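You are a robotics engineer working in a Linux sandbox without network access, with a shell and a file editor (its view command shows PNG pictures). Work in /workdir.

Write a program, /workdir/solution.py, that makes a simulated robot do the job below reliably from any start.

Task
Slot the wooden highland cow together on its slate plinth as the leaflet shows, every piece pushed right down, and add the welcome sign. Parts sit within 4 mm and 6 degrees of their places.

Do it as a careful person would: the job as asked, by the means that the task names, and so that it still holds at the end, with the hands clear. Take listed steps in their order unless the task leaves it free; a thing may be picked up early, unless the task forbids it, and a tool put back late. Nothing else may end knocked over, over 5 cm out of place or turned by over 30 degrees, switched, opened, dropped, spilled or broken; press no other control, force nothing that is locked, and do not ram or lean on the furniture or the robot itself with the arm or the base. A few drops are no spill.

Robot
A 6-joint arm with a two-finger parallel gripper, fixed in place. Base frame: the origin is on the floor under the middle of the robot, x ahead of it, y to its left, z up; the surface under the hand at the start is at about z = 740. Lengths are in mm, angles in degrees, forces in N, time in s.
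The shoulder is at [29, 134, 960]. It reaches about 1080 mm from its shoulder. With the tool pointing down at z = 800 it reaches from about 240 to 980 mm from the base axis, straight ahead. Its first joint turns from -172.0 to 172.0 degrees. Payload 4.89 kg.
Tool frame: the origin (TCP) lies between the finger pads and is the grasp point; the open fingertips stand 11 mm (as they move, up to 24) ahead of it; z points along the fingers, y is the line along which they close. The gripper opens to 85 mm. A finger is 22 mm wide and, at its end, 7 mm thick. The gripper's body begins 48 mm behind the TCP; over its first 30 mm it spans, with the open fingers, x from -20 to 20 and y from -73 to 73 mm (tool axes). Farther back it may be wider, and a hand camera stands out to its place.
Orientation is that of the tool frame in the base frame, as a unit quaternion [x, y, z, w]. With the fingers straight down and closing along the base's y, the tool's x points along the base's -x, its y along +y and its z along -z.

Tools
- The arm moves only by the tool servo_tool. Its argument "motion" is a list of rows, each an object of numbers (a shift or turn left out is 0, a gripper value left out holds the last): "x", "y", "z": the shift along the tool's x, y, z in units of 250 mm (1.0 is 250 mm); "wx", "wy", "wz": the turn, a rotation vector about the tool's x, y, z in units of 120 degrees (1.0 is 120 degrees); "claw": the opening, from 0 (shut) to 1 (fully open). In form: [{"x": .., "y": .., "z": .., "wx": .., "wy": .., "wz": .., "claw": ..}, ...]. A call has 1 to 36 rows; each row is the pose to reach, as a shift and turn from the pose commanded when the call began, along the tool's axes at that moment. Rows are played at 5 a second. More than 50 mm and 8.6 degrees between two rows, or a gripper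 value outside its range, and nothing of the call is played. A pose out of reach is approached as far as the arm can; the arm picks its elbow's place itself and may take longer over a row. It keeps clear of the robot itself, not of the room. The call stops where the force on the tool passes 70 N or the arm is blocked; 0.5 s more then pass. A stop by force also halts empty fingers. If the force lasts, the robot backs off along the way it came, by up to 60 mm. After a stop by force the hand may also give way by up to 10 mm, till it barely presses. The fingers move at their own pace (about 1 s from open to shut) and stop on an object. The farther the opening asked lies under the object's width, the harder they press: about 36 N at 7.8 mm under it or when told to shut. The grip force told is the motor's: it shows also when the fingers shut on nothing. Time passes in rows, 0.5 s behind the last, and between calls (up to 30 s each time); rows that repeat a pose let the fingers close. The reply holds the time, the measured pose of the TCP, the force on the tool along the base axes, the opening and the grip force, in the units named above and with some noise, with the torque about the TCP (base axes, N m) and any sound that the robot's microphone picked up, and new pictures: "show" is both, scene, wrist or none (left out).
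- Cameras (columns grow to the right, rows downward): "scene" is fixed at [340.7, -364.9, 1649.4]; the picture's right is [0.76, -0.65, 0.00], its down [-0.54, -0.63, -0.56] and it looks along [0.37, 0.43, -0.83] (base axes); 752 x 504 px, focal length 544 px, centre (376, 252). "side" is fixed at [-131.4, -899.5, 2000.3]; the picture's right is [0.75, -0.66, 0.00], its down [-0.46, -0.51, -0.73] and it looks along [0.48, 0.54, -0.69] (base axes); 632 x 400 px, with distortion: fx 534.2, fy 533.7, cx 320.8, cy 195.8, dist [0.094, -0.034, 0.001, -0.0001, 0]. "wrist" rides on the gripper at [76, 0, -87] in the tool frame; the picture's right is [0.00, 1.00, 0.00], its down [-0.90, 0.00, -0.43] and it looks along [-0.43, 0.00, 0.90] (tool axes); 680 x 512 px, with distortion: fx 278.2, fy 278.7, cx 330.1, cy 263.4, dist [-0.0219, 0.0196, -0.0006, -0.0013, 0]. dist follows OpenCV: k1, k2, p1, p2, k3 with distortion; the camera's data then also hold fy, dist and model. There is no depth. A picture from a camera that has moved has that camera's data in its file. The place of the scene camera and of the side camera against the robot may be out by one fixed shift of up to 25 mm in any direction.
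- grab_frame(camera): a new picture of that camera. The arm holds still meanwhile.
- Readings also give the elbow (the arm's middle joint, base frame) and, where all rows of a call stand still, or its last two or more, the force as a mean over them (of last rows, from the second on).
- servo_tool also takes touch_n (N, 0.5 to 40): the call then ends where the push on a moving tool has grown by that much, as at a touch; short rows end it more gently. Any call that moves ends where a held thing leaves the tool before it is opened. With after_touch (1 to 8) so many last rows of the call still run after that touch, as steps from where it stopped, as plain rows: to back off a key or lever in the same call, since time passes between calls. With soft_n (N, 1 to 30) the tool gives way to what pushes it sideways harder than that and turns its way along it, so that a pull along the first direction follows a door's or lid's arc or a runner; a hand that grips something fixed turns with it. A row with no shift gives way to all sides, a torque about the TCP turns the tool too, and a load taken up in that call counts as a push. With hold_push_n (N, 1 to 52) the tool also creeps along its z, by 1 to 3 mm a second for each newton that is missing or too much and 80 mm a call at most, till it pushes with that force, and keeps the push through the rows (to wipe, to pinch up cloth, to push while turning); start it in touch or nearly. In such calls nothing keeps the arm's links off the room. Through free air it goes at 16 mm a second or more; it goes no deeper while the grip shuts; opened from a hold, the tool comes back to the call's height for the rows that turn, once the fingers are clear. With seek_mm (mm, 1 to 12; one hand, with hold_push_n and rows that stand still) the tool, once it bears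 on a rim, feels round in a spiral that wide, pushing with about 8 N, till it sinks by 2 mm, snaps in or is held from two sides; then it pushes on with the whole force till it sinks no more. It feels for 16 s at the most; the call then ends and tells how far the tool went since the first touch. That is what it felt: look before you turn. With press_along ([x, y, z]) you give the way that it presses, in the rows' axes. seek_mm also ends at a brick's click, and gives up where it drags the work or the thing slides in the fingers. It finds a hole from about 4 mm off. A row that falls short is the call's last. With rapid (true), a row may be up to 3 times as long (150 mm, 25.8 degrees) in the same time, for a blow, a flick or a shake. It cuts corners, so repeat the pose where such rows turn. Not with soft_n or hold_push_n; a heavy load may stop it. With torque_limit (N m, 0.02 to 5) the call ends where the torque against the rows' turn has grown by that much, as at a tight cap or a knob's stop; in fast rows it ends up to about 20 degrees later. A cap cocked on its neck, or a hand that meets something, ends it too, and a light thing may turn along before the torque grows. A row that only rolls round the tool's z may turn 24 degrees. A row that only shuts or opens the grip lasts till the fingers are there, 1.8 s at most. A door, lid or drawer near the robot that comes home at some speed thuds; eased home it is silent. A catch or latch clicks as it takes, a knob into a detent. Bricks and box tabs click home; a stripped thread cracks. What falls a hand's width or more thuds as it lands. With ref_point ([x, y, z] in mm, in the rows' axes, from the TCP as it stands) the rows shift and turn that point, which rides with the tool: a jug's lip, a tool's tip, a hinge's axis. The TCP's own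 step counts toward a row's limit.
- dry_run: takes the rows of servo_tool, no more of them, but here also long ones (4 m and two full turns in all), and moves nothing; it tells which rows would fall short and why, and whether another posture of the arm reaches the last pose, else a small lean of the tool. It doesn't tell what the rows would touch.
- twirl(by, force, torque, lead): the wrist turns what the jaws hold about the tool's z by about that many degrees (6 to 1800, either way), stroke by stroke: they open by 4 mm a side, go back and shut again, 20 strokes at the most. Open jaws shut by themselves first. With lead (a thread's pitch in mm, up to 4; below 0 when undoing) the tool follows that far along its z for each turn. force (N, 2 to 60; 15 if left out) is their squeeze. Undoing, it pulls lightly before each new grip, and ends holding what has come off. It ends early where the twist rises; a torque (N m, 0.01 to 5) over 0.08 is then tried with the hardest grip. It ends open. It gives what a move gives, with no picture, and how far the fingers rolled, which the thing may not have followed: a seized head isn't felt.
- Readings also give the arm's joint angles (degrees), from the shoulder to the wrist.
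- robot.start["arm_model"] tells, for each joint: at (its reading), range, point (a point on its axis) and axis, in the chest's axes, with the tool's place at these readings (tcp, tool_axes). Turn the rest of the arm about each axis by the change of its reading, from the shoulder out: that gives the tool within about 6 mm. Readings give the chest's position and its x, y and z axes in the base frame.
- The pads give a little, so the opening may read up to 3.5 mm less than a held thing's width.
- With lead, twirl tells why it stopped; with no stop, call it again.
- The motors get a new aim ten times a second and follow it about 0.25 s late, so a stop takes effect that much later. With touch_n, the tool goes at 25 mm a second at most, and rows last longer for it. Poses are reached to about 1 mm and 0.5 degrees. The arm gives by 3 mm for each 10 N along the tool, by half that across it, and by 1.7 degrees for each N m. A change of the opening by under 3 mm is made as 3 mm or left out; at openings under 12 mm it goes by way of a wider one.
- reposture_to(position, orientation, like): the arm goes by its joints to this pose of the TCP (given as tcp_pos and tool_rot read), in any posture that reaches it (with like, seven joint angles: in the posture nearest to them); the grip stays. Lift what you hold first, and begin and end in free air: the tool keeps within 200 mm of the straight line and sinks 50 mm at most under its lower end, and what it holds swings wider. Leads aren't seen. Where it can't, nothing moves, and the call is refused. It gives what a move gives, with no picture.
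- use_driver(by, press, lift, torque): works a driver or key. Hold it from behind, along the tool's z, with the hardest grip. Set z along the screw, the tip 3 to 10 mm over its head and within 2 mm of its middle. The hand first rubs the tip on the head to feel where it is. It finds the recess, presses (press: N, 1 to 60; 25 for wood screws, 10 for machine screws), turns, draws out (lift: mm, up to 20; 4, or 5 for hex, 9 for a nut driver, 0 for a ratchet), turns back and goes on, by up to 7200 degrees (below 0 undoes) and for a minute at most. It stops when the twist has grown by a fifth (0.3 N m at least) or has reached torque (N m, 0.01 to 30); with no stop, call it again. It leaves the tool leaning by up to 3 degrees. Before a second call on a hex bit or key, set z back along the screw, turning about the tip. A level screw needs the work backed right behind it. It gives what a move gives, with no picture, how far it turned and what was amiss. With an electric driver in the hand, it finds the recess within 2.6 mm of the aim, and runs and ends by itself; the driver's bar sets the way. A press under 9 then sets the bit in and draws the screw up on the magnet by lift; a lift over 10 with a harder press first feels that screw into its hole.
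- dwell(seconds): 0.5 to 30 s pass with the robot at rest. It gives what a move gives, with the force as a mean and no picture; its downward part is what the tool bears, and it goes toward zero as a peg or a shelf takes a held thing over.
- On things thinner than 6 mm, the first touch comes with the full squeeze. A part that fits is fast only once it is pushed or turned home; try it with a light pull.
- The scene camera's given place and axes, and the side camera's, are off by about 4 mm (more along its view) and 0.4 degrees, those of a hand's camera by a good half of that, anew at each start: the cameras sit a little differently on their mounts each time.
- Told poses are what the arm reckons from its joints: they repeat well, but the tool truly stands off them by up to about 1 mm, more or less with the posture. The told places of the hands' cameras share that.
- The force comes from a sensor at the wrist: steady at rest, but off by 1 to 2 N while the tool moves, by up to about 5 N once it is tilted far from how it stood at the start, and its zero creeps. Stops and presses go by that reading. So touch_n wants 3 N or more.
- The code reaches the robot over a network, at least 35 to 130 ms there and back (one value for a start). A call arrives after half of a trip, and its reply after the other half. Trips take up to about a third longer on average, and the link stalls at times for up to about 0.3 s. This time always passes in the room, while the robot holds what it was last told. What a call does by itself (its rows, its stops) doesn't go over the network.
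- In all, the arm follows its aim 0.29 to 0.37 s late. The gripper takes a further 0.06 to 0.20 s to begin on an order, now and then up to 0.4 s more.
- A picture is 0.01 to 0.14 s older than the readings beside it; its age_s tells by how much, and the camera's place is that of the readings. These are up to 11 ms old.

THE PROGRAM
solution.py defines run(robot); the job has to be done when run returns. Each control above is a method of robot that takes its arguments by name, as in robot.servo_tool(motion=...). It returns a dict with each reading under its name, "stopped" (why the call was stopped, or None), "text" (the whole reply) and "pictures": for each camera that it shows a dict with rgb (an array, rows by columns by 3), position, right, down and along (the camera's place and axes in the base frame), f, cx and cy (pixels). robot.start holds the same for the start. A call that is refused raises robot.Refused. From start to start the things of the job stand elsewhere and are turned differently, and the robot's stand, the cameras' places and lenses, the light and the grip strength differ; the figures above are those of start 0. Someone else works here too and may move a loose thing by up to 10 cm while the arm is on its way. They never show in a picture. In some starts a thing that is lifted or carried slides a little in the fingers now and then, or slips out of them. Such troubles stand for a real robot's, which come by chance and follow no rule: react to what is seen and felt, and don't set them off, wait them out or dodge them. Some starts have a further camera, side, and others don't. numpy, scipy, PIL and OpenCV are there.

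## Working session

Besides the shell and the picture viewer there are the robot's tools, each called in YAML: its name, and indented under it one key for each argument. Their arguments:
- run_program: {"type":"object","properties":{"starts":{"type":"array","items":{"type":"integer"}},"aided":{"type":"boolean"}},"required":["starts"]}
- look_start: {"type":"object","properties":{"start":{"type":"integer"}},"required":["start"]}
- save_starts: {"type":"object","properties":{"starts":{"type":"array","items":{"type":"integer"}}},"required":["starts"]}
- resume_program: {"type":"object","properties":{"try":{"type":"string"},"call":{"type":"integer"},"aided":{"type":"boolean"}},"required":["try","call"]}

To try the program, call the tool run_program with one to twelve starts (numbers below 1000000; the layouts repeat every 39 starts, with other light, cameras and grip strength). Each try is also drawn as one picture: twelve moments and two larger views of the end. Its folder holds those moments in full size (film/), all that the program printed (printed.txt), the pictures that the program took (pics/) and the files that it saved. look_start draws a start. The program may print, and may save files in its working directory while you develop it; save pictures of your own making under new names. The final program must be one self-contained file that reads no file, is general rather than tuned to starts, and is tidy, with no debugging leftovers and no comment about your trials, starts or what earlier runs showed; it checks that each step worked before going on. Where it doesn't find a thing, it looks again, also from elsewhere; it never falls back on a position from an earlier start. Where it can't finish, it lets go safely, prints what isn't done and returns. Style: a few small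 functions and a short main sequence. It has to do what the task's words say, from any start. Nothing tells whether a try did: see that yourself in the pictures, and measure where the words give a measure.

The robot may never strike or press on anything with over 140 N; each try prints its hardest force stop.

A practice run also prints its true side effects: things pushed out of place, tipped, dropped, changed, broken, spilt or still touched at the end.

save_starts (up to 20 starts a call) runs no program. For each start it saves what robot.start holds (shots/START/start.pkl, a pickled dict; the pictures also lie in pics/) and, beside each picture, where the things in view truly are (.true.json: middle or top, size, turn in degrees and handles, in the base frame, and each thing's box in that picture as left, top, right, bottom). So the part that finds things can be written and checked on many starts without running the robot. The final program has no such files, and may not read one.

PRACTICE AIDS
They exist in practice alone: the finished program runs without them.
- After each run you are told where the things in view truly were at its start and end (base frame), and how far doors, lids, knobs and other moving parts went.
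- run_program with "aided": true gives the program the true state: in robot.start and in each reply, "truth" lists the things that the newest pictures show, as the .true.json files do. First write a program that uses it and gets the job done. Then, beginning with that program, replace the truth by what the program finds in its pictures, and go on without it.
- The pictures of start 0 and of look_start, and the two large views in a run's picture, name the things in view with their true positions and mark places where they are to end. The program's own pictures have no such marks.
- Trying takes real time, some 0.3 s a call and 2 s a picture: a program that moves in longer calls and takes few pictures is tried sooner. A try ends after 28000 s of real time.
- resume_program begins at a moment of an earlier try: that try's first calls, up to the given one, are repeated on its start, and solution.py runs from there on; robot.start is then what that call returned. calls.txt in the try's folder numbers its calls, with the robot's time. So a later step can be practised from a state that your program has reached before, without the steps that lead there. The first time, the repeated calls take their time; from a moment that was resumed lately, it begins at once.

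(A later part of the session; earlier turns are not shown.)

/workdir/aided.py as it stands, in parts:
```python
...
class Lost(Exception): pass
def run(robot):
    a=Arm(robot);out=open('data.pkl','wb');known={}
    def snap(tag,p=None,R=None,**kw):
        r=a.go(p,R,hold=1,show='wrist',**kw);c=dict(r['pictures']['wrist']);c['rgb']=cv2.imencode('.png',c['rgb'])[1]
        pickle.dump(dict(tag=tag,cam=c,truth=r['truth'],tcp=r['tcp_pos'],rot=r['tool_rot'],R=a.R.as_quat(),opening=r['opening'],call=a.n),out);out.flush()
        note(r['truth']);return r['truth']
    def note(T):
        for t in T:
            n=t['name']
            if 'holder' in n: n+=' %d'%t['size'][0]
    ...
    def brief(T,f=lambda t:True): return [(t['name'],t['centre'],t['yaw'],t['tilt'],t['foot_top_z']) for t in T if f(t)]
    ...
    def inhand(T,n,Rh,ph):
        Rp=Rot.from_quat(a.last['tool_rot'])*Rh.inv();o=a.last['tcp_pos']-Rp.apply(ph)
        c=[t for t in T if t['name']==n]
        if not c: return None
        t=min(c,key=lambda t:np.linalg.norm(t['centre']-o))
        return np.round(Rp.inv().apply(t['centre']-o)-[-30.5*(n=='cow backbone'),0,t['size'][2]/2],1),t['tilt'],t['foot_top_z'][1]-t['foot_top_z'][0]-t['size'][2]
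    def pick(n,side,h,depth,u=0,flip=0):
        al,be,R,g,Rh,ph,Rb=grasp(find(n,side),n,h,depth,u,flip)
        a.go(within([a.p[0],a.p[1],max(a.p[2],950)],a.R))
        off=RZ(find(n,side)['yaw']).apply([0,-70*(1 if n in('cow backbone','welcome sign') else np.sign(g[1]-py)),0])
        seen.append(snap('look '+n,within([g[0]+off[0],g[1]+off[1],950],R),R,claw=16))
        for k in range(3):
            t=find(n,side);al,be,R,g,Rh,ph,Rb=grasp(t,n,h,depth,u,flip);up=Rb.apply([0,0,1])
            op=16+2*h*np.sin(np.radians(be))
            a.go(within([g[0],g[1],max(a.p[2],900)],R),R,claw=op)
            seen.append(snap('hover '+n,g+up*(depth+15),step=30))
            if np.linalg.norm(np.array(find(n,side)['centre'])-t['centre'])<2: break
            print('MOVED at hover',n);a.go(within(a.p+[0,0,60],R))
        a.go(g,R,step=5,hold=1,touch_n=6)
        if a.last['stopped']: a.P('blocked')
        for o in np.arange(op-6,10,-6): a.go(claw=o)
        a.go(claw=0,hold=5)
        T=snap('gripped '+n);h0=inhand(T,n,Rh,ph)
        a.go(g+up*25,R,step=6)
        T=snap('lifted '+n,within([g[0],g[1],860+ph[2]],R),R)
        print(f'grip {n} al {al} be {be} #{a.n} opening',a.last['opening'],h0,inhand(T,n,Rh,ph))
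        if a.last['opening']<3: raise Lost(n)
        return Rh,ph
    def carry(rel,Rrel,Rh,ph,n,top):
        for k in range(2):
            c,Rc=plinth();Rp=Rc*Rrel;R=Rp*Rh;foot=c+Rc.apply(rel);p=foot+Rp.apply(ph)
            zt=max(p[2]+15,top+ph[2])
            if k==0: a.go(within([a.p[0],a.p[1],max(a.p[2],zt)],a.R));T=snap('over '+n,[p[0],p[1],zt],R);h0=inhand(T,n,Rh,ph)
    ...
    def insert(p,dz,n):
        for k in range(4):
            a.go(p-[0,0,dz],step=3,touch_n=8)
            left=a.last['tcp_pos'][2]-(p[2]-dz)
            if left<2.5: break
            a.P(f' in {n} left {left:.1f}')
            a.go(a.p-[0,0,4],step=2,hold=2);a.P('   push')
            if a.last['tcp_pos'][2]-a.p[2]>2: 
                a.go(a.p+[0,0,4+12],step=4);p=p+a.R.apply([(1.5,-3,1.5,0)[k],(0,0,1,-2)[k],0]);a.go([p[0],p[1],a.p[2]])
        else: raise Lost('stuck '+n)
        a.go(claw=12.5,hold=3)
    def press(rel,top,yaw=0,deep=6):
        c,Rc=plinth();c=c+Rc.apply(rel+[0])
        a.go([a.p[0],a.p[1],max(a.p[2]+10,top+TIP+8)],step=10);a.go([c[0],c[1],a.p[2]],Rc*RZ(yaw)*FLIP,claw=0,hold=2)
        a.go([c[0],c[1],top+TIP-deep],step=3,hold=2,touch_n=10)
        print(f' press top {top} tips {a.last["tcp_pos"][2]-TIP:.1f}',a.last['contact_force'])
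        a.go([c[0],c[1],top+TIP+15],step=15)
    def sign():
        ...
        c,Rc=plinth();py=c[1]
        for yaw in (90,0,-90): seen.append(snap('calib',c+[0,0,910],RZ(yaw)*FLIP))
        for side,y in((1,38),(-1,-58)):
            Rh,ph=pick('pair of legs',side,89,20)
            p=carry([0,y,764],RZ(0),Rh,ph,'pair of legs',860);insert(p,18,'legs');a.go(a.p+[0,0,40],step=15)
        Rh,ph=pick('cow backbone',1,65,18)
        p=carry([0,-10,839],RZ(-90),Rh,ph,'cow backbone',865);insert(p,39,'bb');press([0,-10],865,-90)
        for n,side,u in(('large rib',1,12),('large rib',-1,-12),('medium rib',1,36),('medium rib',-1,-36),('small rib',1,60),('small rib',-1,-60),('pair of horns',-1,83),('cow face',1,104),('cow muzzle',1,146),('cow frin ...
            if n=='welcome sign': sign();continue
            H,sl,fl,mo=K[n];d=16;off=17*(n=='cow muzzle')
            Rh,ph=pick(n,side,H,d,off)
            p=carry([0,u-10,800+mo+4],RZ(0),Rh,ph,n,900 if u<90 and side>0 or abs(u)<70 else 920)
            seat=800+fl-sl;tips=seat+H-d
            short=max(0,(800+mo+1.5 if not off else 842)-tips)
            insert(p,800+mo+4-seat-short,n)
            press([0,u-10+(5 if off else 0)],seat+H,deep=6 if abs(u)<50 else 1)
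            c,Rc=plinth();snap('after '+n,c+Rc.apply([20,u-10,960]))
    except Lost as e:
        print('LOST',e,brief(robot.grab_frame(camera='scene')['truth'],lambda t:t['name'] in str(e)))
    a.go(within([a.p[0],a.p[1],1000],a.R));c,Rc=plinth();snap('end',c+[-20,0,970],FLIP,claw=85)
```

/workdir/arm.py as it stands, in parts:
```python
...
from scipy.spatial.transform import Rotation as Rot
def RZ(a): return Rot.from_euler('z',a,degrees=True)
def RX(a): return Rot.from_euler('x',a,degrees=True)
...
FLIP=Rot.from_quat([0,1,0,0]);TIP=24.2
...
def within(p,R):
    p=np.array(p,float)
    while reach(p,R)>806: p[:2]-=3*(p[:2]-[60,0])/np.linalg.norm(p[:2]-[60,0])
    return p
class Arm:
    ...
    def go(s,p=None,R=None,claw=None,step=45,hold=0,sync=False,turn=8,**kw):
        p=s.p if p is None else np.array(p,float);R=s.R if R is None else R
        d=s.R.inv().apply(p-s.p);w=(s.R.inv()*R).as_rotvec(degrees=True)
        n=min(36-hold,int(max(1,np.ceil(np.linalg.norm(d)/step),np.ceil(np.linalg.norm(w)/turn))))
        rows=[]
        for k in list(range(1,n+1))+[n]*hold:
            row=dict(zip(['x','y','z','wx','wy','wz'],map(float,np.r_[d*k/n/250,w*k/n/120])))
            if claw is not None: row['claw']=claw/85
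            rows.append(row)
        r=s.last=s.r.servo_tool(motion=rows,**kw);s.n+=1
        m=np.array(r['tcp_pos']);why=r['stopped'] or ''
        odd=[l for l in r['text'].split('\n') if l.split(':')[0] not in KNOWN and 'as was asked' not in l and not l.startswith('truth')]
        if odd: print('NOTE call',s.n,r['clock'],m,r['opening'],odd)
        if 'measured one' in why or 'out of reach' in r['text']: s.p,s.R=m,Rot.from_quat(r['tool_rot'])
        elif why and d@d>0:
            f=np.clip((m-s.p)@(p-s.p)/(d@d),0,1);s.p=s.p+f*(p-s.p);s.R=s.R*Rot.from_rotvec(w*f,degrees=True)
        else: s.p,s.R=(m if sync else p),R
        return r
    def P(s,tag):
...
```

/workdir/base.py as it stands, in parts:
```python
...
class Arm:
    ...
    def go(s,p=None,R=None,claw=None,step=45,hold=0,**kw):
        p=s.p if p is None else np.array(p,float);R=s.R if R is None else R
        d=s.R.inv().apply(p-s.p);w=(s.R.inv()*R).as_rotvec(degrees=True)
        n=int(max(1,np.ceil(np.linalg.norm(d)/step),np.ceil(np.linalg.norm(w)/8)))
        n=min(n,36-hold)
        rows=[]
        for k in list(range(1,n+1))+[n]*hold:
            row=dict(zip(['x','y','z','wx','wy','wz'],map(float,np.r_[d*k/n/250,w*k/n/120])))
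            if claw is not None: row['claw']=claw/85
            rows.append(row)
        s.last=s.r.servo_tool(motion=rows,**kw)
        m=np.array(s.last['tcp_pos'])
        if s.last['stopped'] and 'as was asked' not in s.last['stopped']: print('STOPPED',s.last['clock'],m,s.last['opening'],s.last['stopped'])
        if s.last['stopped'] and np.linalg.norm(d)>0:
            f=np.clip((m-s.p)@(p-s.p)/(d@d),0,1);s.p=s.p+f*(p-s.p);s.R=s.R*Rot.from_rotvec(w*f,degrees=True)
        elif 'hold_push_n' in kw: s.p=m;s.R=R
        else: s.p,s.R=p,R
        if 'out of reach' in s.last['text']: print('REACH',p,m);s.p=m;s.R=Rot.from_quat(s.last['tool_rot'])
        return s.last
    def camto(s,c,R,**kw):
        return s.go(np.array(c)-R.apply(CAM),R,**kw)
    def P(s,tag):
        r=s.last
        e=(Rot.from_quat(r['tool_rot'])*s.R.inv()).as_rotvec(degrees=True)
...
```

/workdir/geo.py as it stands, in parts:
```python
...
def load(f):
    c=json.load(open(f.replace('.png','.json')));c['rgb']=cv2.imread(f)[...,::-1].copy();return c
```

```bash
cd /workdir && grep -o "^.\{0,22\}.*e \[[^]]*\] \[[^]]*\]" runs/011_start7/printed.txt | sed 's/\[[0-9. ,-]*\] e/e/' | cut -c1-110 | head -42; python3 - <<'E'
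import pickle,numpy as np
from scipy.spatial.transform import Rotation as Rot
for run in ('012_start7','012_start38'):
  f=open(f'runs/{run}/data.pkl','rb');o=[]
  while True:
    try:d=pickle.load(f)
    except EOFError:break
    c=d['cam'];M=np.array([c['right'],c['down'],c['along']]).T
    Rt=Rot.from_quat(d['R'])
    if not o: C0=Rt.inv()*Rot.from_matrix(M)
    e=(Rot.from_matrix(M)*C0.inv()*Rt.inv()).as_rotvec(degrees=True)
    o.append('%d %s %s'%(d['call'],d['tag'][:5],' '.join('%.2f'%x for x in e)))
  print(' | '.join(o))
E
```

```text
grip pair of legs al 0.0 be 0 e [0.3 0.2 0.1] [ 0.    0.   -0.07]
 in legs left 0.3 e [ 0.2 -0.3  0.3] [-0.11  0.11  0.23]
grip pair of legs al 0.0 be 0 e [-0.1  0.1  0. ] [0.12 0.11 0.05]
 in legs left 11.8 e [-0.1  0.   0. ] [ 0.   -0.34  0.11]
   push e [-0.1  0.  -0.1] [ 0.11 -0.34  0.11]
 in legs left 0.2 e [-0.4  0.   0.2] [ 0.11 -0.34  0.11]
grip cow backbone al 0.0 be 0.0 e [ 0.3  0.5 -0.1] [-0.16 -0.01  0.11]
 in bb left -0.1 e [ 0.5  0.2 -0.1] [-0.24 -0.08 -0.  ]
 press top 865 touch 864.5 pressed 864.3 e [ 1.   0.1 10.3] [-0.16 -0.49 -0.08]
grip large rib al 0.0 be 0 e [ 0.2 -0.1  0. ] [-0.02 -0.11  0.18]
 in large rib left 0.2 e [0.4 0.  0.2] [ 0.11  0.11 -0.23]
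 press top 886 touch 885.6 pressed 885.2 e [0.7 0.5 7.6] [ 0.11 -0.34 -0.23]
grip large rib al 0.0 be 0 e [0.3 0.4 0. ] [-0.1   0.24  0.17]
 in large rib left 0.0 e [0.3 0.  0. ] [ 0.11 -0.11  0.  ]
 press top 886 touch 885.6 pressed 885.3 e [ 1.  -0.1  7.7] [ 0.   -0.46  0.  ]
grip medium rib al 0.0 be 0 e [-0.1  0.2 -0.4] [ 0.11 -0.02 -0.18]
 in medium rib left -0.1 e [-0.3  0.1 -0.1] [-0.23 -0.23  0.11]
 press top 879 touch 878.4 pressed 878.1 e [0.6 0.3 7.7] [-0.34 -0.57  0.11]
grip medium rib al 0.0 be 0 e [ 0.1 -0.4  0. ] [ 0.12  0.11 -0.18]
 in medium rib left -0.1 e [ 0.1 -0.2 -0.1] [0.   0.23 0.  ]
 press top 879 touch 878.4 pressed 878.2 e [ 1.1 -0.1  7.8] [-0.23 -0.34  0.  ]
grip small rib al 0.0 be 0 e [0.2 0.2 0. ] [-0.02 -0.11  0.18]
 in small rib left 0.2 e [-0.1  0.2  0.2] [ 0.23 -0.11 -0.23]
 press top 872 touch 871.6 pressed 870.7 e [0.9 0.2 9.7] [ 0.11 -0.57 -0.11]
grip small rib al 0.0 be 0 e [ 0.  -0.1 -0.2] [ 0.23 -0.02  0.17]
 in small rib left 0.1 e [ 0.5 -0.1  0.1] [ 0.11 -0.23  0.  ]
 press top 872 touch 871.4 pressed 870.8 e [ 1.3 -0.2  9.8] [ 0.   -0.57  0.  ]
grip pair of horns al 0.0 be 0 e [-0.3  0.5 -0.3] [ 0.11 -0.12 -0.06]
 in pair of horns left 0.1 e [0.1 0.4 0.1] [ 0.   -0.11  0.  ]
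 press top 889 touch 889.4 pressed 887.2 e [0.3 0.9 5.8] [ 0.11 -0.34  0.  ]
grip cow face al 0.0 be 0 e [ 0.3  0.3 -0.3] [-0.11  0.02  0.04]
 in cow face left -0.9 e [-0.3  0.3 -0.9] [ 0.   -0.11  0.23]
 press top 888 touch 885.7 pressed 883.1 e [0.5 2.1 6.1] [ 0.23 -0.23  0.23]
grip cow muzzle al 0.0 be 0 e [ 0.6  0.2 -0.5] [0.14 0.09 0.18]
 in cow muzzle left -0.9 e [ 0.   0.3 -0.9] [-0.11  0.23 -0.23]
 press top 853 touch 850.0 pressed 843.6 e [-0.2  1.4  1.6] [ 0.    0.11 -0.11]
grip cow fringe al 0.0 be 0 e [-0.1  0.1 -0.7] [-0.12 -0.11  0.05]
 in cow fringe left -0.8 e [ 0.2  0.  -0.8] [ 0.11  0.   -0.11]
 press top 893 touch 889.8 pressed 886.4 e [0.9 1.8 4.4] [ 0.34 -0.23 -0.11]
grip welcome sign al 0.0 be 0.0 e [-0.3  0.4 -0.3] [ 0.08 -0.08  0.13]
 in welcome sign left 56.3 e [-5.8 -3.4  0. ] [ 0.16 -5.84  0.49]
   push e [-6.  -3.2  3.3] [ 0.24 -6.4   0.49]
2 surve 0.00 0.00 0.00 | 3 surve 0.09 -0.06 0.00 | 4 surve 0.07 -0.04 -0.04 | 5 calib 0.15 0.15 0.09 | 6 calib 0.03 -0.06 0.08 | 7 calib -0.14 0.21 0.12 | 9 look  -0.28 0.01 0.09 | 11 hover 0.12 -0.16 -0.04 | 14 gripp 0.06 -0.14 -0.01 | 16 lifte 0.10 -0.15 -0.00 | 18 over  0.21 -0.02 0.03 | 21 mouth 0.21 -0.02 0.04 | 26 look  0.00 -0.29 0.20 | 28 hover -0.05 -0.28 0.21 | 31 gripp 0.30 0.07 0.24 | 33 lifte 0.31 0.08 0.22 | 35 over  0.08 -0.01 -0.09 | 38 mouth 0.05 -0.01 -0.11 | 43 look  -0.01 -0.08 0.02 | 45 hover 0.01 -0.07 0.08 | 48 gripp 0.02 -0.09 0.06 | 50 lifte -0.02 -0.06 0.06 | 52 over  -0.07 0.08 0.15 | 55 mouth -0.05 0.08 0.16 | 63 look  -0.09 -0.23 0.11 | 65 hover -0.03 -0.20 0.05 | 68 gripp -0.06 -0.21 0.06 | 70 lifte -0.06 -0.23 0.03 | 72 over  -0.03 -0.44 0.14 | 75 mouth 0.04 -0.32 0.14 | 82 after -0.02 -0.51 0.16 | 84 look  0.11 -0.53 0.32 | 86 hover 0.08 -0.49 0.35 | 89 gripp 0.07 -0.50 0.36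 | 91 lifte 0.09 -0.49 0.35 | 93 over  0.02 -0.61 0.23 | 96 mouth -0.01 -0.62 0.21 | 111 after -0.10 -0.83 0.19 | 113 look  -0.11 -0.95 0.09 | 115 hover -0.08 -0.86 0.11 | 118 gripp -0.09 -0.90 0.11 | 120 lifte -0.08 -0.87 0.12 | 122 over  -0.22 -0.98 -0.03 | 125 mouth -0.20 -0.97 -0.06 | 132 after -0.17 -0.97 0.45 | 134 look  -0.29 -1.03 0.45 | 136 hover -0.22 -1.07 0.45 | 139 gripp -0.16 -1.09 0.39 | 141 lifte -0.22 -1.05 0.42 | 143 over  -0.21 -1.17 0.39 | 146 mouth -0.25 -1.14 0.36 | 164 end -0.33 -1.15 0.33
2 surve 0.00 0.00 0.00 | 3 surve -0.00 -0.03 0.00 | 4 surve 0.07 -0.03 -0.02 | 5 calib -0.15 -0.03 -0.23 | 6 calib -0.08 -0.04 -0.01 | 7 calib -0.01 -0.01 0.10 | 9 look  0.01 0.17 -0.08 | 11 hover 0.05 0.18 -0.17 | 14 gripp 0.07 0.17 -0.18 | 16 lifte 0.07 0.19 -0.20 | 18 over  0.18 -0.14 -0.25 | 21 mouth 0.19 -0.13 -0.25 | 26 look  -0.03 -0.04 -0.05 | 28 hover -0.08 0.03 -0.06 | 31 gripp -0.05 -0.00 -0.03 | 33 lifte -0.09 0.02 -0.04 | 35 over  0.31 0.06 -0.10 | 38 mouth -0.07 -0.01 -0.08 | 43 look  0.11 -0.35 0.02 | 45 hover 0.07 -0.25 0.00 | 53 gripp 0.12 -0.36 -0.05 | 55 lifte 0.08 -0.25 -0.01 | 57 over  0.07 -0.18 -0.03 | 60 mouth 0.07 -0.19 -0.01 | 68 look  -0.11 -0.51 0.09 | 70 hover -0.03 -0.50 0.02 | 73 gripp -0.06 -0.48 0.03 | 75 lifte -0.06 -0.46 0.03 | 77 over  -0.17 -0.22 -0.07 | 80 mouth -0.13 -0.19 -0.08 | 98 end -0.08 -0.39 -0.08
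```

```bash
cd /workdir && python3 - <<'E'
s=open('arm.py').read()
s=s.replace("""        else: s.p,s.R=(m if sync else p),R
""","""        else:
            s.p,s.R=p,R
            if hold and 'show' in kw and np.linalg.norm(r['contact_force'])<3.5 and d@d>25:
                e=(R.inv()*Rot.from_quat(r['tool_rot'])).as_rotvec()
                s.p=m if sync else p+.5*(m-p);s.R=R*Rot.from_rotvec(.3*e)
        if why and why[16:] not in s.seen: s.seen.add(why[16:]);print('STOP',s.n,why)
""").replace("s.n=0","s.n=0;s.seen=set()")
open('arm.py','w').write(s)
s=open('aided.py').read()
s=s.replace("""        t=min(c,key=lambda t:np.linalg.norm(t['centre']-o))
        return np.round(Rp.inv().apply(t['centre']-o)-[-30.5*(n=='cow backbone'),0,t['size'][2]/2],1),t['tilt'],t['foot_top_z'][1]-t['foot_top_z'][0]-t['size'][2]
""","""        e=[np.round(Rp.inv().apply(t['centre']-o)-[-30.5*(n=='cow backbone'),0,t['size'][2]/2],1) for t in c]
        k=int(np.argmin(np.linalg.norm(e,axis=1)));t=c[k]
        if abs(e[k][1])<8: return e[k].tolist(),t['tilt'],t['foot_top_z'][1]-t['foot_top_z'][0]-t['size'][2]
""")
s=s.replace("""h0=inhand(T,n,Rh,ph)
        a.go([p[0],p[1],zt],R)
        a.go(p+[0,0,12]);T=snap('mouth '+n,p,step=6,sync=True)
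        print(' held',n,'#%d'%a.n,a.last['opening'],h0,inhand(T,n,Rh,ph))
        if a.last['opening']<3: raise Lost(n)
        return p
""","""h0=inhand(T,n,Rh,ph)
        if a.last['opening']<3: raise Lost(n)
        a.go([p[0],p[1],zt],R)
        a.go(p+[0,0,22]);T=snap('mouth '+n,p+[0,0,10],step=6,sync=True);h=inhand(T,n,Rh,ph) or h0
        print(' held',n,'#%d'%a.n,a.last['opening'],h0,h,'SLID' if h and np.linalg.norm(h[0])>2.5 else '')
        if a.last['opening']<3: raise Lost(n)
        if h and np.linalg.norm(h[0])>2.5: p=p-Rp.apply([h[0][0],0,h[0][2]])
        a.go(p,R,step=5)
        return p
""")
s=s.replace("a.go([c[0],c[1],top+TIP-deep],step=3,hold=2,touch_n=10)","a.go([c[0],c[1],top+TIP-deep],step=3,hold=2)")
s=s.replace("snap('end',c+[-20,0,970],FLIP,claw=85)","snap('end',c+[-20,0,1010],FLIP)")
s=s.replace("if left<2.5: break","if left<4: break")
open('aided.py','w').write(s)
E
cat arm.py aided.py > solution.py
```

```text
(no output)
```

run_program:
  starts: [7,38]
  aided: true

```text
start 7: the program ran to its end; ended at 571 s after 333 calls; force stops 0; side effects: none; picture: runs/013_start7/film.png
truly, at the start (base frame, mm): large rib middle [781.0, 267.0, 794.0], turned -25.0 degrees; pair of legs middle [767.0, 236.0, 790.0], turned -25.0 degrees; cow face middle [753.0, 205.0, 780.0], turned -25.0 degrees; small rib middle [739.0, 174.0, 783.0], turned -25.0 degrees; cow muzzle middle [725.0, 143.0, 767.0], turned -25.0 degrees; medium rib middle [711.0, 112.0, 789.0], turned -25.0 degrees; cow tail middle [755.0, -301.0, 778.0], turned -9.0 degrees; medium rib middle [750.0, -335.0, 789.0], turned -9.0 degrees; pair of horns middle [744.0, -368.0, 783.0], turned -9.0 degrees; pair of legs middle [739.0, -402.0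, 790.0], turned -9.0 degrees; small rib middle [734.0, -435.0, 783.0], turned -9.0 degrees; cow fringe middle [728.0, -469.0, 769.0], turned -9.0 degrees; large rib middle [723.0, -503.0, 794.0], turned -9.0 degrees; cow backbone middle [913.0, 215.0, 783.0], turned -85.0 degrees; welcome sign middle [851.0, -346.0, 765.0], turned -89.0 degrees; slotted holder middle [739.0, -402.0, 749.0], turned -99.0 degrees
truly, at the end (base frame, mm): large rib middle [840.0, -97.0, 837.0], turned 0.0 degrees; pair of legs middle [840.0, -62.0, 790.0], turned 0.0 degrees; cow face middle [840.0, -5.0, 854.0], turned 0.0 degrees; small rib middle [840.0, -50.0, 835.0], turned 0.0 degrees; cow muzzle middle [840.0, 36.0, 831.0], turned 0.0 degrees; medium rib middle [840.0, -73.0, 836.0], turned 0.0 degrees; cow tail middle [840.0, -194.0, 838.0], turned 0.0 degrees; medium rib middle [840.0, -145.0, 836.0], turned 0.0 degrees; pair of horns middle [840.0, -26.0, 871.0], turned -1.0 degrees; pair of legs middle [840.0, -158.0, 790.0], turned 0.0 degrees; small rib middle [840.0, -169.0, 835.0], turned 0.0 degrees; cow fringe middle [840.0, 16.0, 869.0], turned 0.0 degrees; large rib middle [840.0, -121.0, 837.0], turned 0.0 degrees; cow backbone middle [840.0, -79.0, 837.0], turned -90.0 degrees; welcome sign middle [784.0, -100.0, 765.0], turned -90.0 degrees; slate plinth middle [840.0, -100.0, 750.0], turned -90.0 degrees
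0, 1.0) ([-0.2, 0.3, -0.3], 0, 0.0) 
 press top 872 tips 871.6 [-0.1, 0.1, 1.5]
grip small rib al 0.0 be 0 #183 opening 6.0 ([0.3, 0.2, 0.0], 0, 0.0) ([-0.4, 0.0, 0.7], 0, 1.0)
 held small rib #188 6.0 ([0.1, -0.3, -0.3], 0, 0.0) ([-0.2, -0.5, 0.0], 0, 0.0) 
 press top 872 tips 871.4 [-0.6, 0.3, 2.0]
grip pair of horns al 0.0 be 0 #205 opening 6.0 ([-0.2, -0.5, 0.0], 0, 0.0) ([0.8, -0.5, 0.1], 0, 0.0)
 held pair of horns #210 6.0 ([0.7, -0.6, -0.2], 0, 1.0) ([0.5, 0.1, -0.1], 0, 0.0) 
 press top 889 tips 889.5 [-0.4, 0.2, 3.0]
grip cow face al 0.0 be 0 #227 opening 6.0 ([-0.0, -0.2, -0.1], 0, 0.0) ([-0.3, -0.5, -0.2], 0, 0.0)
 held cow face #232 6.0 ([-0.3, 0.1, 0.3], 0, 0.0) ([0.3, -0.2, 0.1], 0, 0.0) 
 press top 888 tips 887.5 [-0.3, 0.3, 0.5]
grip cow muzzle al 0.0 be 0 #249 opening 6.0 ([-0.8, 0.5, -1.1], 0, 0.0) ([-0.3, 0.4, -0.2], 0, 0.0)
 held cow muzzle #254 6.0 ([-0.6, 0.6, -0.2], 0, 0.0) ([-0.4, 0.4, -0.8], 0, 0.0) 
 press top 853 tips 852.1 [-0.3, 0.1, 1.1]
grip cow fringe al 0.0 be 0 #271 opening 6.0 ([-0.2, 0.0, 0.6], 0, 0.0) ([-0.1, 0.6, -0.4], 0, 0.0)
 held cow fringe #276 6.0 ([0.1, -0.5, -0.3], 0, 0.0) ([0.3, -0.6, -0.4], 0, 0.0) 
 press top 893 tips 892.1 [-0.6, 0.3, 1.2]
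grip welcome sign al 0 be 0.0 #293 opening 6.0 ([0.4, -0.2, -0.1], 0, 0.0) ([1.2, -0.4, 0.5], 0, 0.0)
 held sign ([1.4, -0.3, -0.5], 20, 0.0)
STOP 298 stopped in row 7: the force on the tool changed by as much as was asked; the commanded pose now lies on the row's line, as far along as the tool got
 sign touch low edge 758.7 #298 [768.8, -138.4, 806.9] e [ 0.4 -0.6  0. ] [ 0. -0.  0.] F [-0.1, 0.4, 0.9] 6.0 touch
 sign wedge low edge 758.2 #299 [768.3, -137.9, 806.4] e [1.5 0.1 2.4] [ 0.  -0.5  0.1] F [0.9, 1.54, 4.95] 6.0 
 opened #300 [768.8, -138.4, 806.0] e [ 0.2 -0.4 -0.1] [ 0.1 -0.2  0.1] F [-0.01, 0.28, 0.1] 14.0 
 leaned #302 [758.5, -138.5, 801.3] e [ 0.2 -0.2 -0.2] [-0.  -0.1 -0.1] F [1.1, 0.0, 0.0] 14.0 
[('welcome sign', [779.0, -100.0, 776.0], -90.0, 20, [755.0, 796.0])]
 upright #303 [766.9, -138.5, 799.2] e [-0.  -0.2 -0.1] [-0.  -0.1 -0.1] F [0.54, 0.2, 0.27] 14.0 
[('welcome sign', [784.0, -100.0, 765.0], -90.0, 0, [746.0, 784.0])]
 sign pressed top 781.9 #307 [768.3, -137.8, 801.5] e [0.1 0.2 3.6] [-0.  -0.6  0.1] F [1.1, 0.8, 7.0] 0.0 
grip cow tail al 0.0 be 0 #318 opening 6.0 ([-0.3, -0.5, 0.4], 0, 0.0) ([-0.2, -0.8, 0.3], 0, 0.0)
 held cow tail #323 6.0 ([0.3, -0.6, 1.0], 0, 1.0) ([0.2, -0.4, 0.9], 0, 1.0) 
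 press top 870 tips 869.6 [0.0, 0.1, 1.0]

start 38: the program ran to its end; ended at 248 s after 149 calls; force stops 0; side effects: none; picture: runs/013_start38/film.png
truly, at the start (base frame, mm): large rib middle [926.0, 299.0, 794.0], turned -35.0 degrees; pair of legs middle [907.0, 271.0, 790.0], turned -35.0 degrees; cow face middle [887.0, 243.0, 780.0], turned -35.0 degrees; small rib middle [868.0, 215.0, 783.0], turned -35.0 degrees; cow muzzle middle [848.0, 187.0, 767.0], turned -35.0 degrees; medium rib middle [829.0, 159.0, 789.0], turned -35.0 degrees; cow tail middle [912.0, -222.0, 778.0], turned -12.0 degrees; medium rib middle [905.0, -255.0, 789.0], turned -12.0 degrees; pair of horns middle [898.0, -288.0, 783.0], turned -12.0 degrees; pair of legs middle [891.0, -322.0, 790.0], turned -12.0 degrees; small rib middle [885.0, -355.0, 783.0], turned -12.0 degrees; cow fringe middle [878.0, -388.0, 769.0], turned -12.0 degrees; large rib middle [871.0, -422.0, 794.0], turned -12.0 degrees; cow backbone middle [1018.0, 238.0, 783.0], turned -84.0 degrees; welcome sign middle [1036.0, -354.0, 765.0], turned -109.0 degrees
truly, at the end (base frame, mm): large rib middle [940.0, -47.0, 837.0], turned 0.0 degrees; pair of legs middle [940.0, -12.0, 790.0], turned 0.0 degrees; cow face middle [887.0, 243.0, 780.0], turned -35.0 degrees; small rib middle [868.0, 215.0, 783.0], turned -35.0 degrees; cow muzzle middle [848.0, 187.0, 767.0], turned -35.0 degrees; medium rib middle [940.0, -24.0, 836.0], turned 0.0 degrees; cow tail middle [912.0, -222.0, 778.0], turned -12.0 degrees; medium rib middle [905.0, -259.0, 789.0], turned -12.0 degrees; pair of horns middle [898.0, -288.0, 783.0], turned -12.0 degrees; pair of legs middle [940.0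, -108.0, 790.0], turned 0.0 degrees; small rib middle [885.0, -355.0, 783.0], turned -12.0 degrees; cow fringe middle [878.0, -388.0, 769.0], turned -12.0 degrees; large rib middle [940.0, -72.0, 837.0], turned 0.0 degrees; cow backbone middle [940.0, -29.0, 837.0], turned -90.0 degrees; welcome sign middle [1036.0, -354.0, 765.0], turned -109.0 degrees; slate plinth middle [940.0, -50.0, 750.0], turned -90.0 degrees
ir of legs al 0.0 be 0 #34 opening 6.0 ([0.2, -0.1, -1.0], 0, 0.0) ([0.6, 0.5, -0.2], 0, 0.0)
 held pair of legs #39 6.0 ([0.9, 0.6, -0.1], 0, 0.0) ([0.9, 0.5, -0.2], 0, 0.0) 
STOP 41 stopped in row 5: the force on the tool changed by as much as was asked; the commanded pose now lies on the row's line, as far along as the tool got
 in legs left 12.5 #41 [940.0, -107.9, 851.7] e [0.  0.1 0. ] [-0.2 -0.1  0.1] F [-1.1, -0.5, -0.5] 6.0 touch
   push #42 [939.5, -107.5, 848.0] e [-0.5  0.5  0.3] [-0.2 -0.1  0.1] F [-0.08, -0.39, -0.3] 6.0 
grip cow backbone al 0.0 be 13.0 #59 opening 6.0 ([-0.1, -0.4, -0.5], 13, -1.0) ([0.1, -0.6, -0.6], 13, 0.0)
 held cow backbone #64 6.0 ([-0.5, 0.3, -0.1], 0, 1.0) ([0.0, 0.2, -0.3], 0, 1.0) 
 press top 865 tips 864.7 [-1.1, 0.6, 10.7]
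grip large rib al -6.0 be 0 #80 opening 6.0 ([-0.2, 0.1, 0.9], 0, 0.0) ([-0.5, -0.0, 0.2], 0, 0.0)
 held large rib #85 6.0 ([0.7, 0.3, 0.6], 0, 0.0) ([-0.5, -0.0, -0.0], 0, 0.0) 
 press top 886 tips 885.6 [-0.5, 0.5, 10.0]
NOTE call 93 155.2 [953.3 -47.7 950.7] 0.0 ['out of reach, approached as far as the arm can: row 1 (row 1: joint 3 at its end (1 is at the shoulder); short by 11.0 mm and 0.0 degrees)']
grip large rib al -3.0 be 0 #102 opening 6.0 ([0.4, 0.2, -0.2], 0, 0.0) ([0.9, 0.4, -1.2], 0, 0.0)
 held large rib #107 6.0 ([0.7, -0.0, -0.5], 0, 1.0) ([0.9, 0.5, -0.9], 0, 1.0) 
 press top 886 tips 885.8 [-0.2, 0.4, 10.2]
NOTE call 115 192.4 [952.4 -71.3 947. ] 0.0 ['out of reach, approached as far as the arm can: row 1 (row 1: joint 3 at its end (1 is at the shoulder); short by 15.0 mm and 0.0 degrees)']
grip medium rib al 0.0 be 0 #124 opening 6.0 ([-0.4, -0.7, -0.9], 0, 0.0) ([0.3, 0.0, -1.0], 0, 0.0)
 held medium rib #129 6.0 ([-0.3, 0.1, -0.9], 0, 1.0) ([0.0, 0.3, -0.9], 0, 0.0) 
 press top 879 tips 878.5 [-0.5, 0.0, 8.6]
NOTE call 137 230.5 [954.1 -23.2 950.8] 0.0 ['out of reach, approached as far as the arm can: row 2 (row 2: joint 3 at its end (1 is at the shoulder); short by 11.0 mm and 0.0 degrees)']
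NOTE call 145 243.1 [ 904.6 -255.   865.3] 0.0 ['stopped in row 5: the held thing left the tool; the commanded pose is now the measured one']
STOP 145 stopped in row 5: the held thing left the tool; the commanded pose is now the measured one
grip medium rib al 0.0 be 0 #146 opening 0.0 ([0.4, 0.1, 0.0], 0, 0.0) ([4.5, -4.4, -114.3], 6, 0.0)
LOST medium rib [('medium rib', [940.0, -24.0, 836.0], 0.0, 0, [793.0, 879.0]), ('medium rib', [905.0, -259.0, 789.0], -12.0, 6, [746.0, 832.0])]
```

View /workdir/runs/013_start7/film.png

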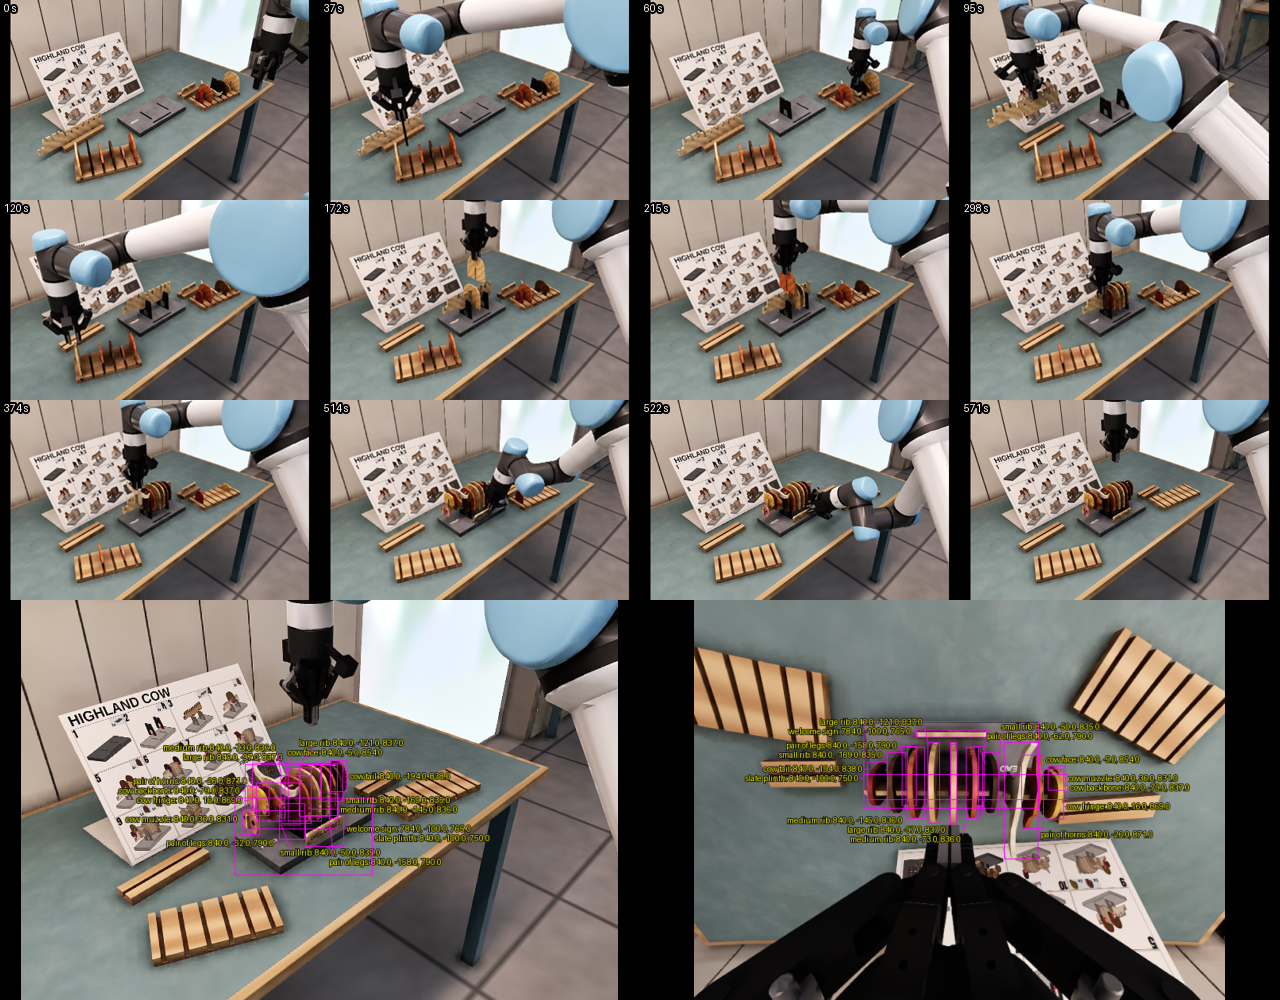

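```bash
cd /workdir && python3 - <<'E'
s=open('aided.py').read()
s=s.replace("""    def pick(n,side,h,depth,u=0,flip=0):
""","""    def pick(n,side,*A,**kw):
        for k in range(3):
            try: return pick1(n,side,*A,**kw)
            except Lost:
                T=robot.grab_frame(camera='wrist')['truth'];print('  after slip',brief(T,lambda t:t['name']==n))
                c=[t for t in T if t['name']==n and t['tilt']<12 and t['foot_top_z'][0]<748 and (t['centre'][1]-py)*side>120]
                if not c: raise
                seen.append(T)
        raise Lost(n)
    def pick1(n,side,h,depth,u=0,flip=0):
""")
s=s.replace("snap('after '+n,c+Rc.apply([20,u-10,960]))","snap('after '+n,within(c+Rc.apply([20,u-10,960]),a.R))")
s=s.replace("""            if n=='welcome sign': sign();continue
            H,sl""","""          try:
            if n=='welcome sign': sign();continue
            H,sl""").replace("""    except Lost as e:
        print('LOST',e,brief(robot.grab_frame(camera='scene')['truth'],lambda t:t['name'] in str(e)))
""","""          except Lost as e:
            print('LOST',e,brief(robot.grab_frame(camera='scene')['truth'],lambda t:t['name'] in str(e)))
            if a.last['opening']>3: break
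            a.go(within([a.p[0],a.p[1],1000],a.R))
    except Lost as e:
        print('LOST',e,brief(robot.grab_frame(camera='scene')['truth'],lambda t:t['name'] in str(e)))
""").replace("snap('end',c+[-20,0,1010],FLIP)","snap('end',within(c+[-20,0,1010],FLIP),FLIP)")
s=s.replace("a.go([c[0],c[1],top+TIP-deep],step=3,hold=2)","a.go([c[0],c[1],top+TIP-deep],step=3,hold=2)")
# quiet: full log to a file, only events to stdout
s=s.replace("def run(robot):\n","def run(robot):\n")
open('aided.py','w').write(s)
s=open('arm.py').read()
s=s.replace("def RZ(a)","""import builtins
LOG=open('log.txt','w')
def print(*A):
    t=' '.join(map(str,A));LOG.write(t+'\\n');LOG.flush()
    if any(k in t for k in('MOVED','LOST','after slip','blocked')): builtins.print(t[:200])
def RZ(a)""",1)
open('arm.py','w').write(s)
E
cat arm.py aided.py > solution.py
```

```text
(no output)
```

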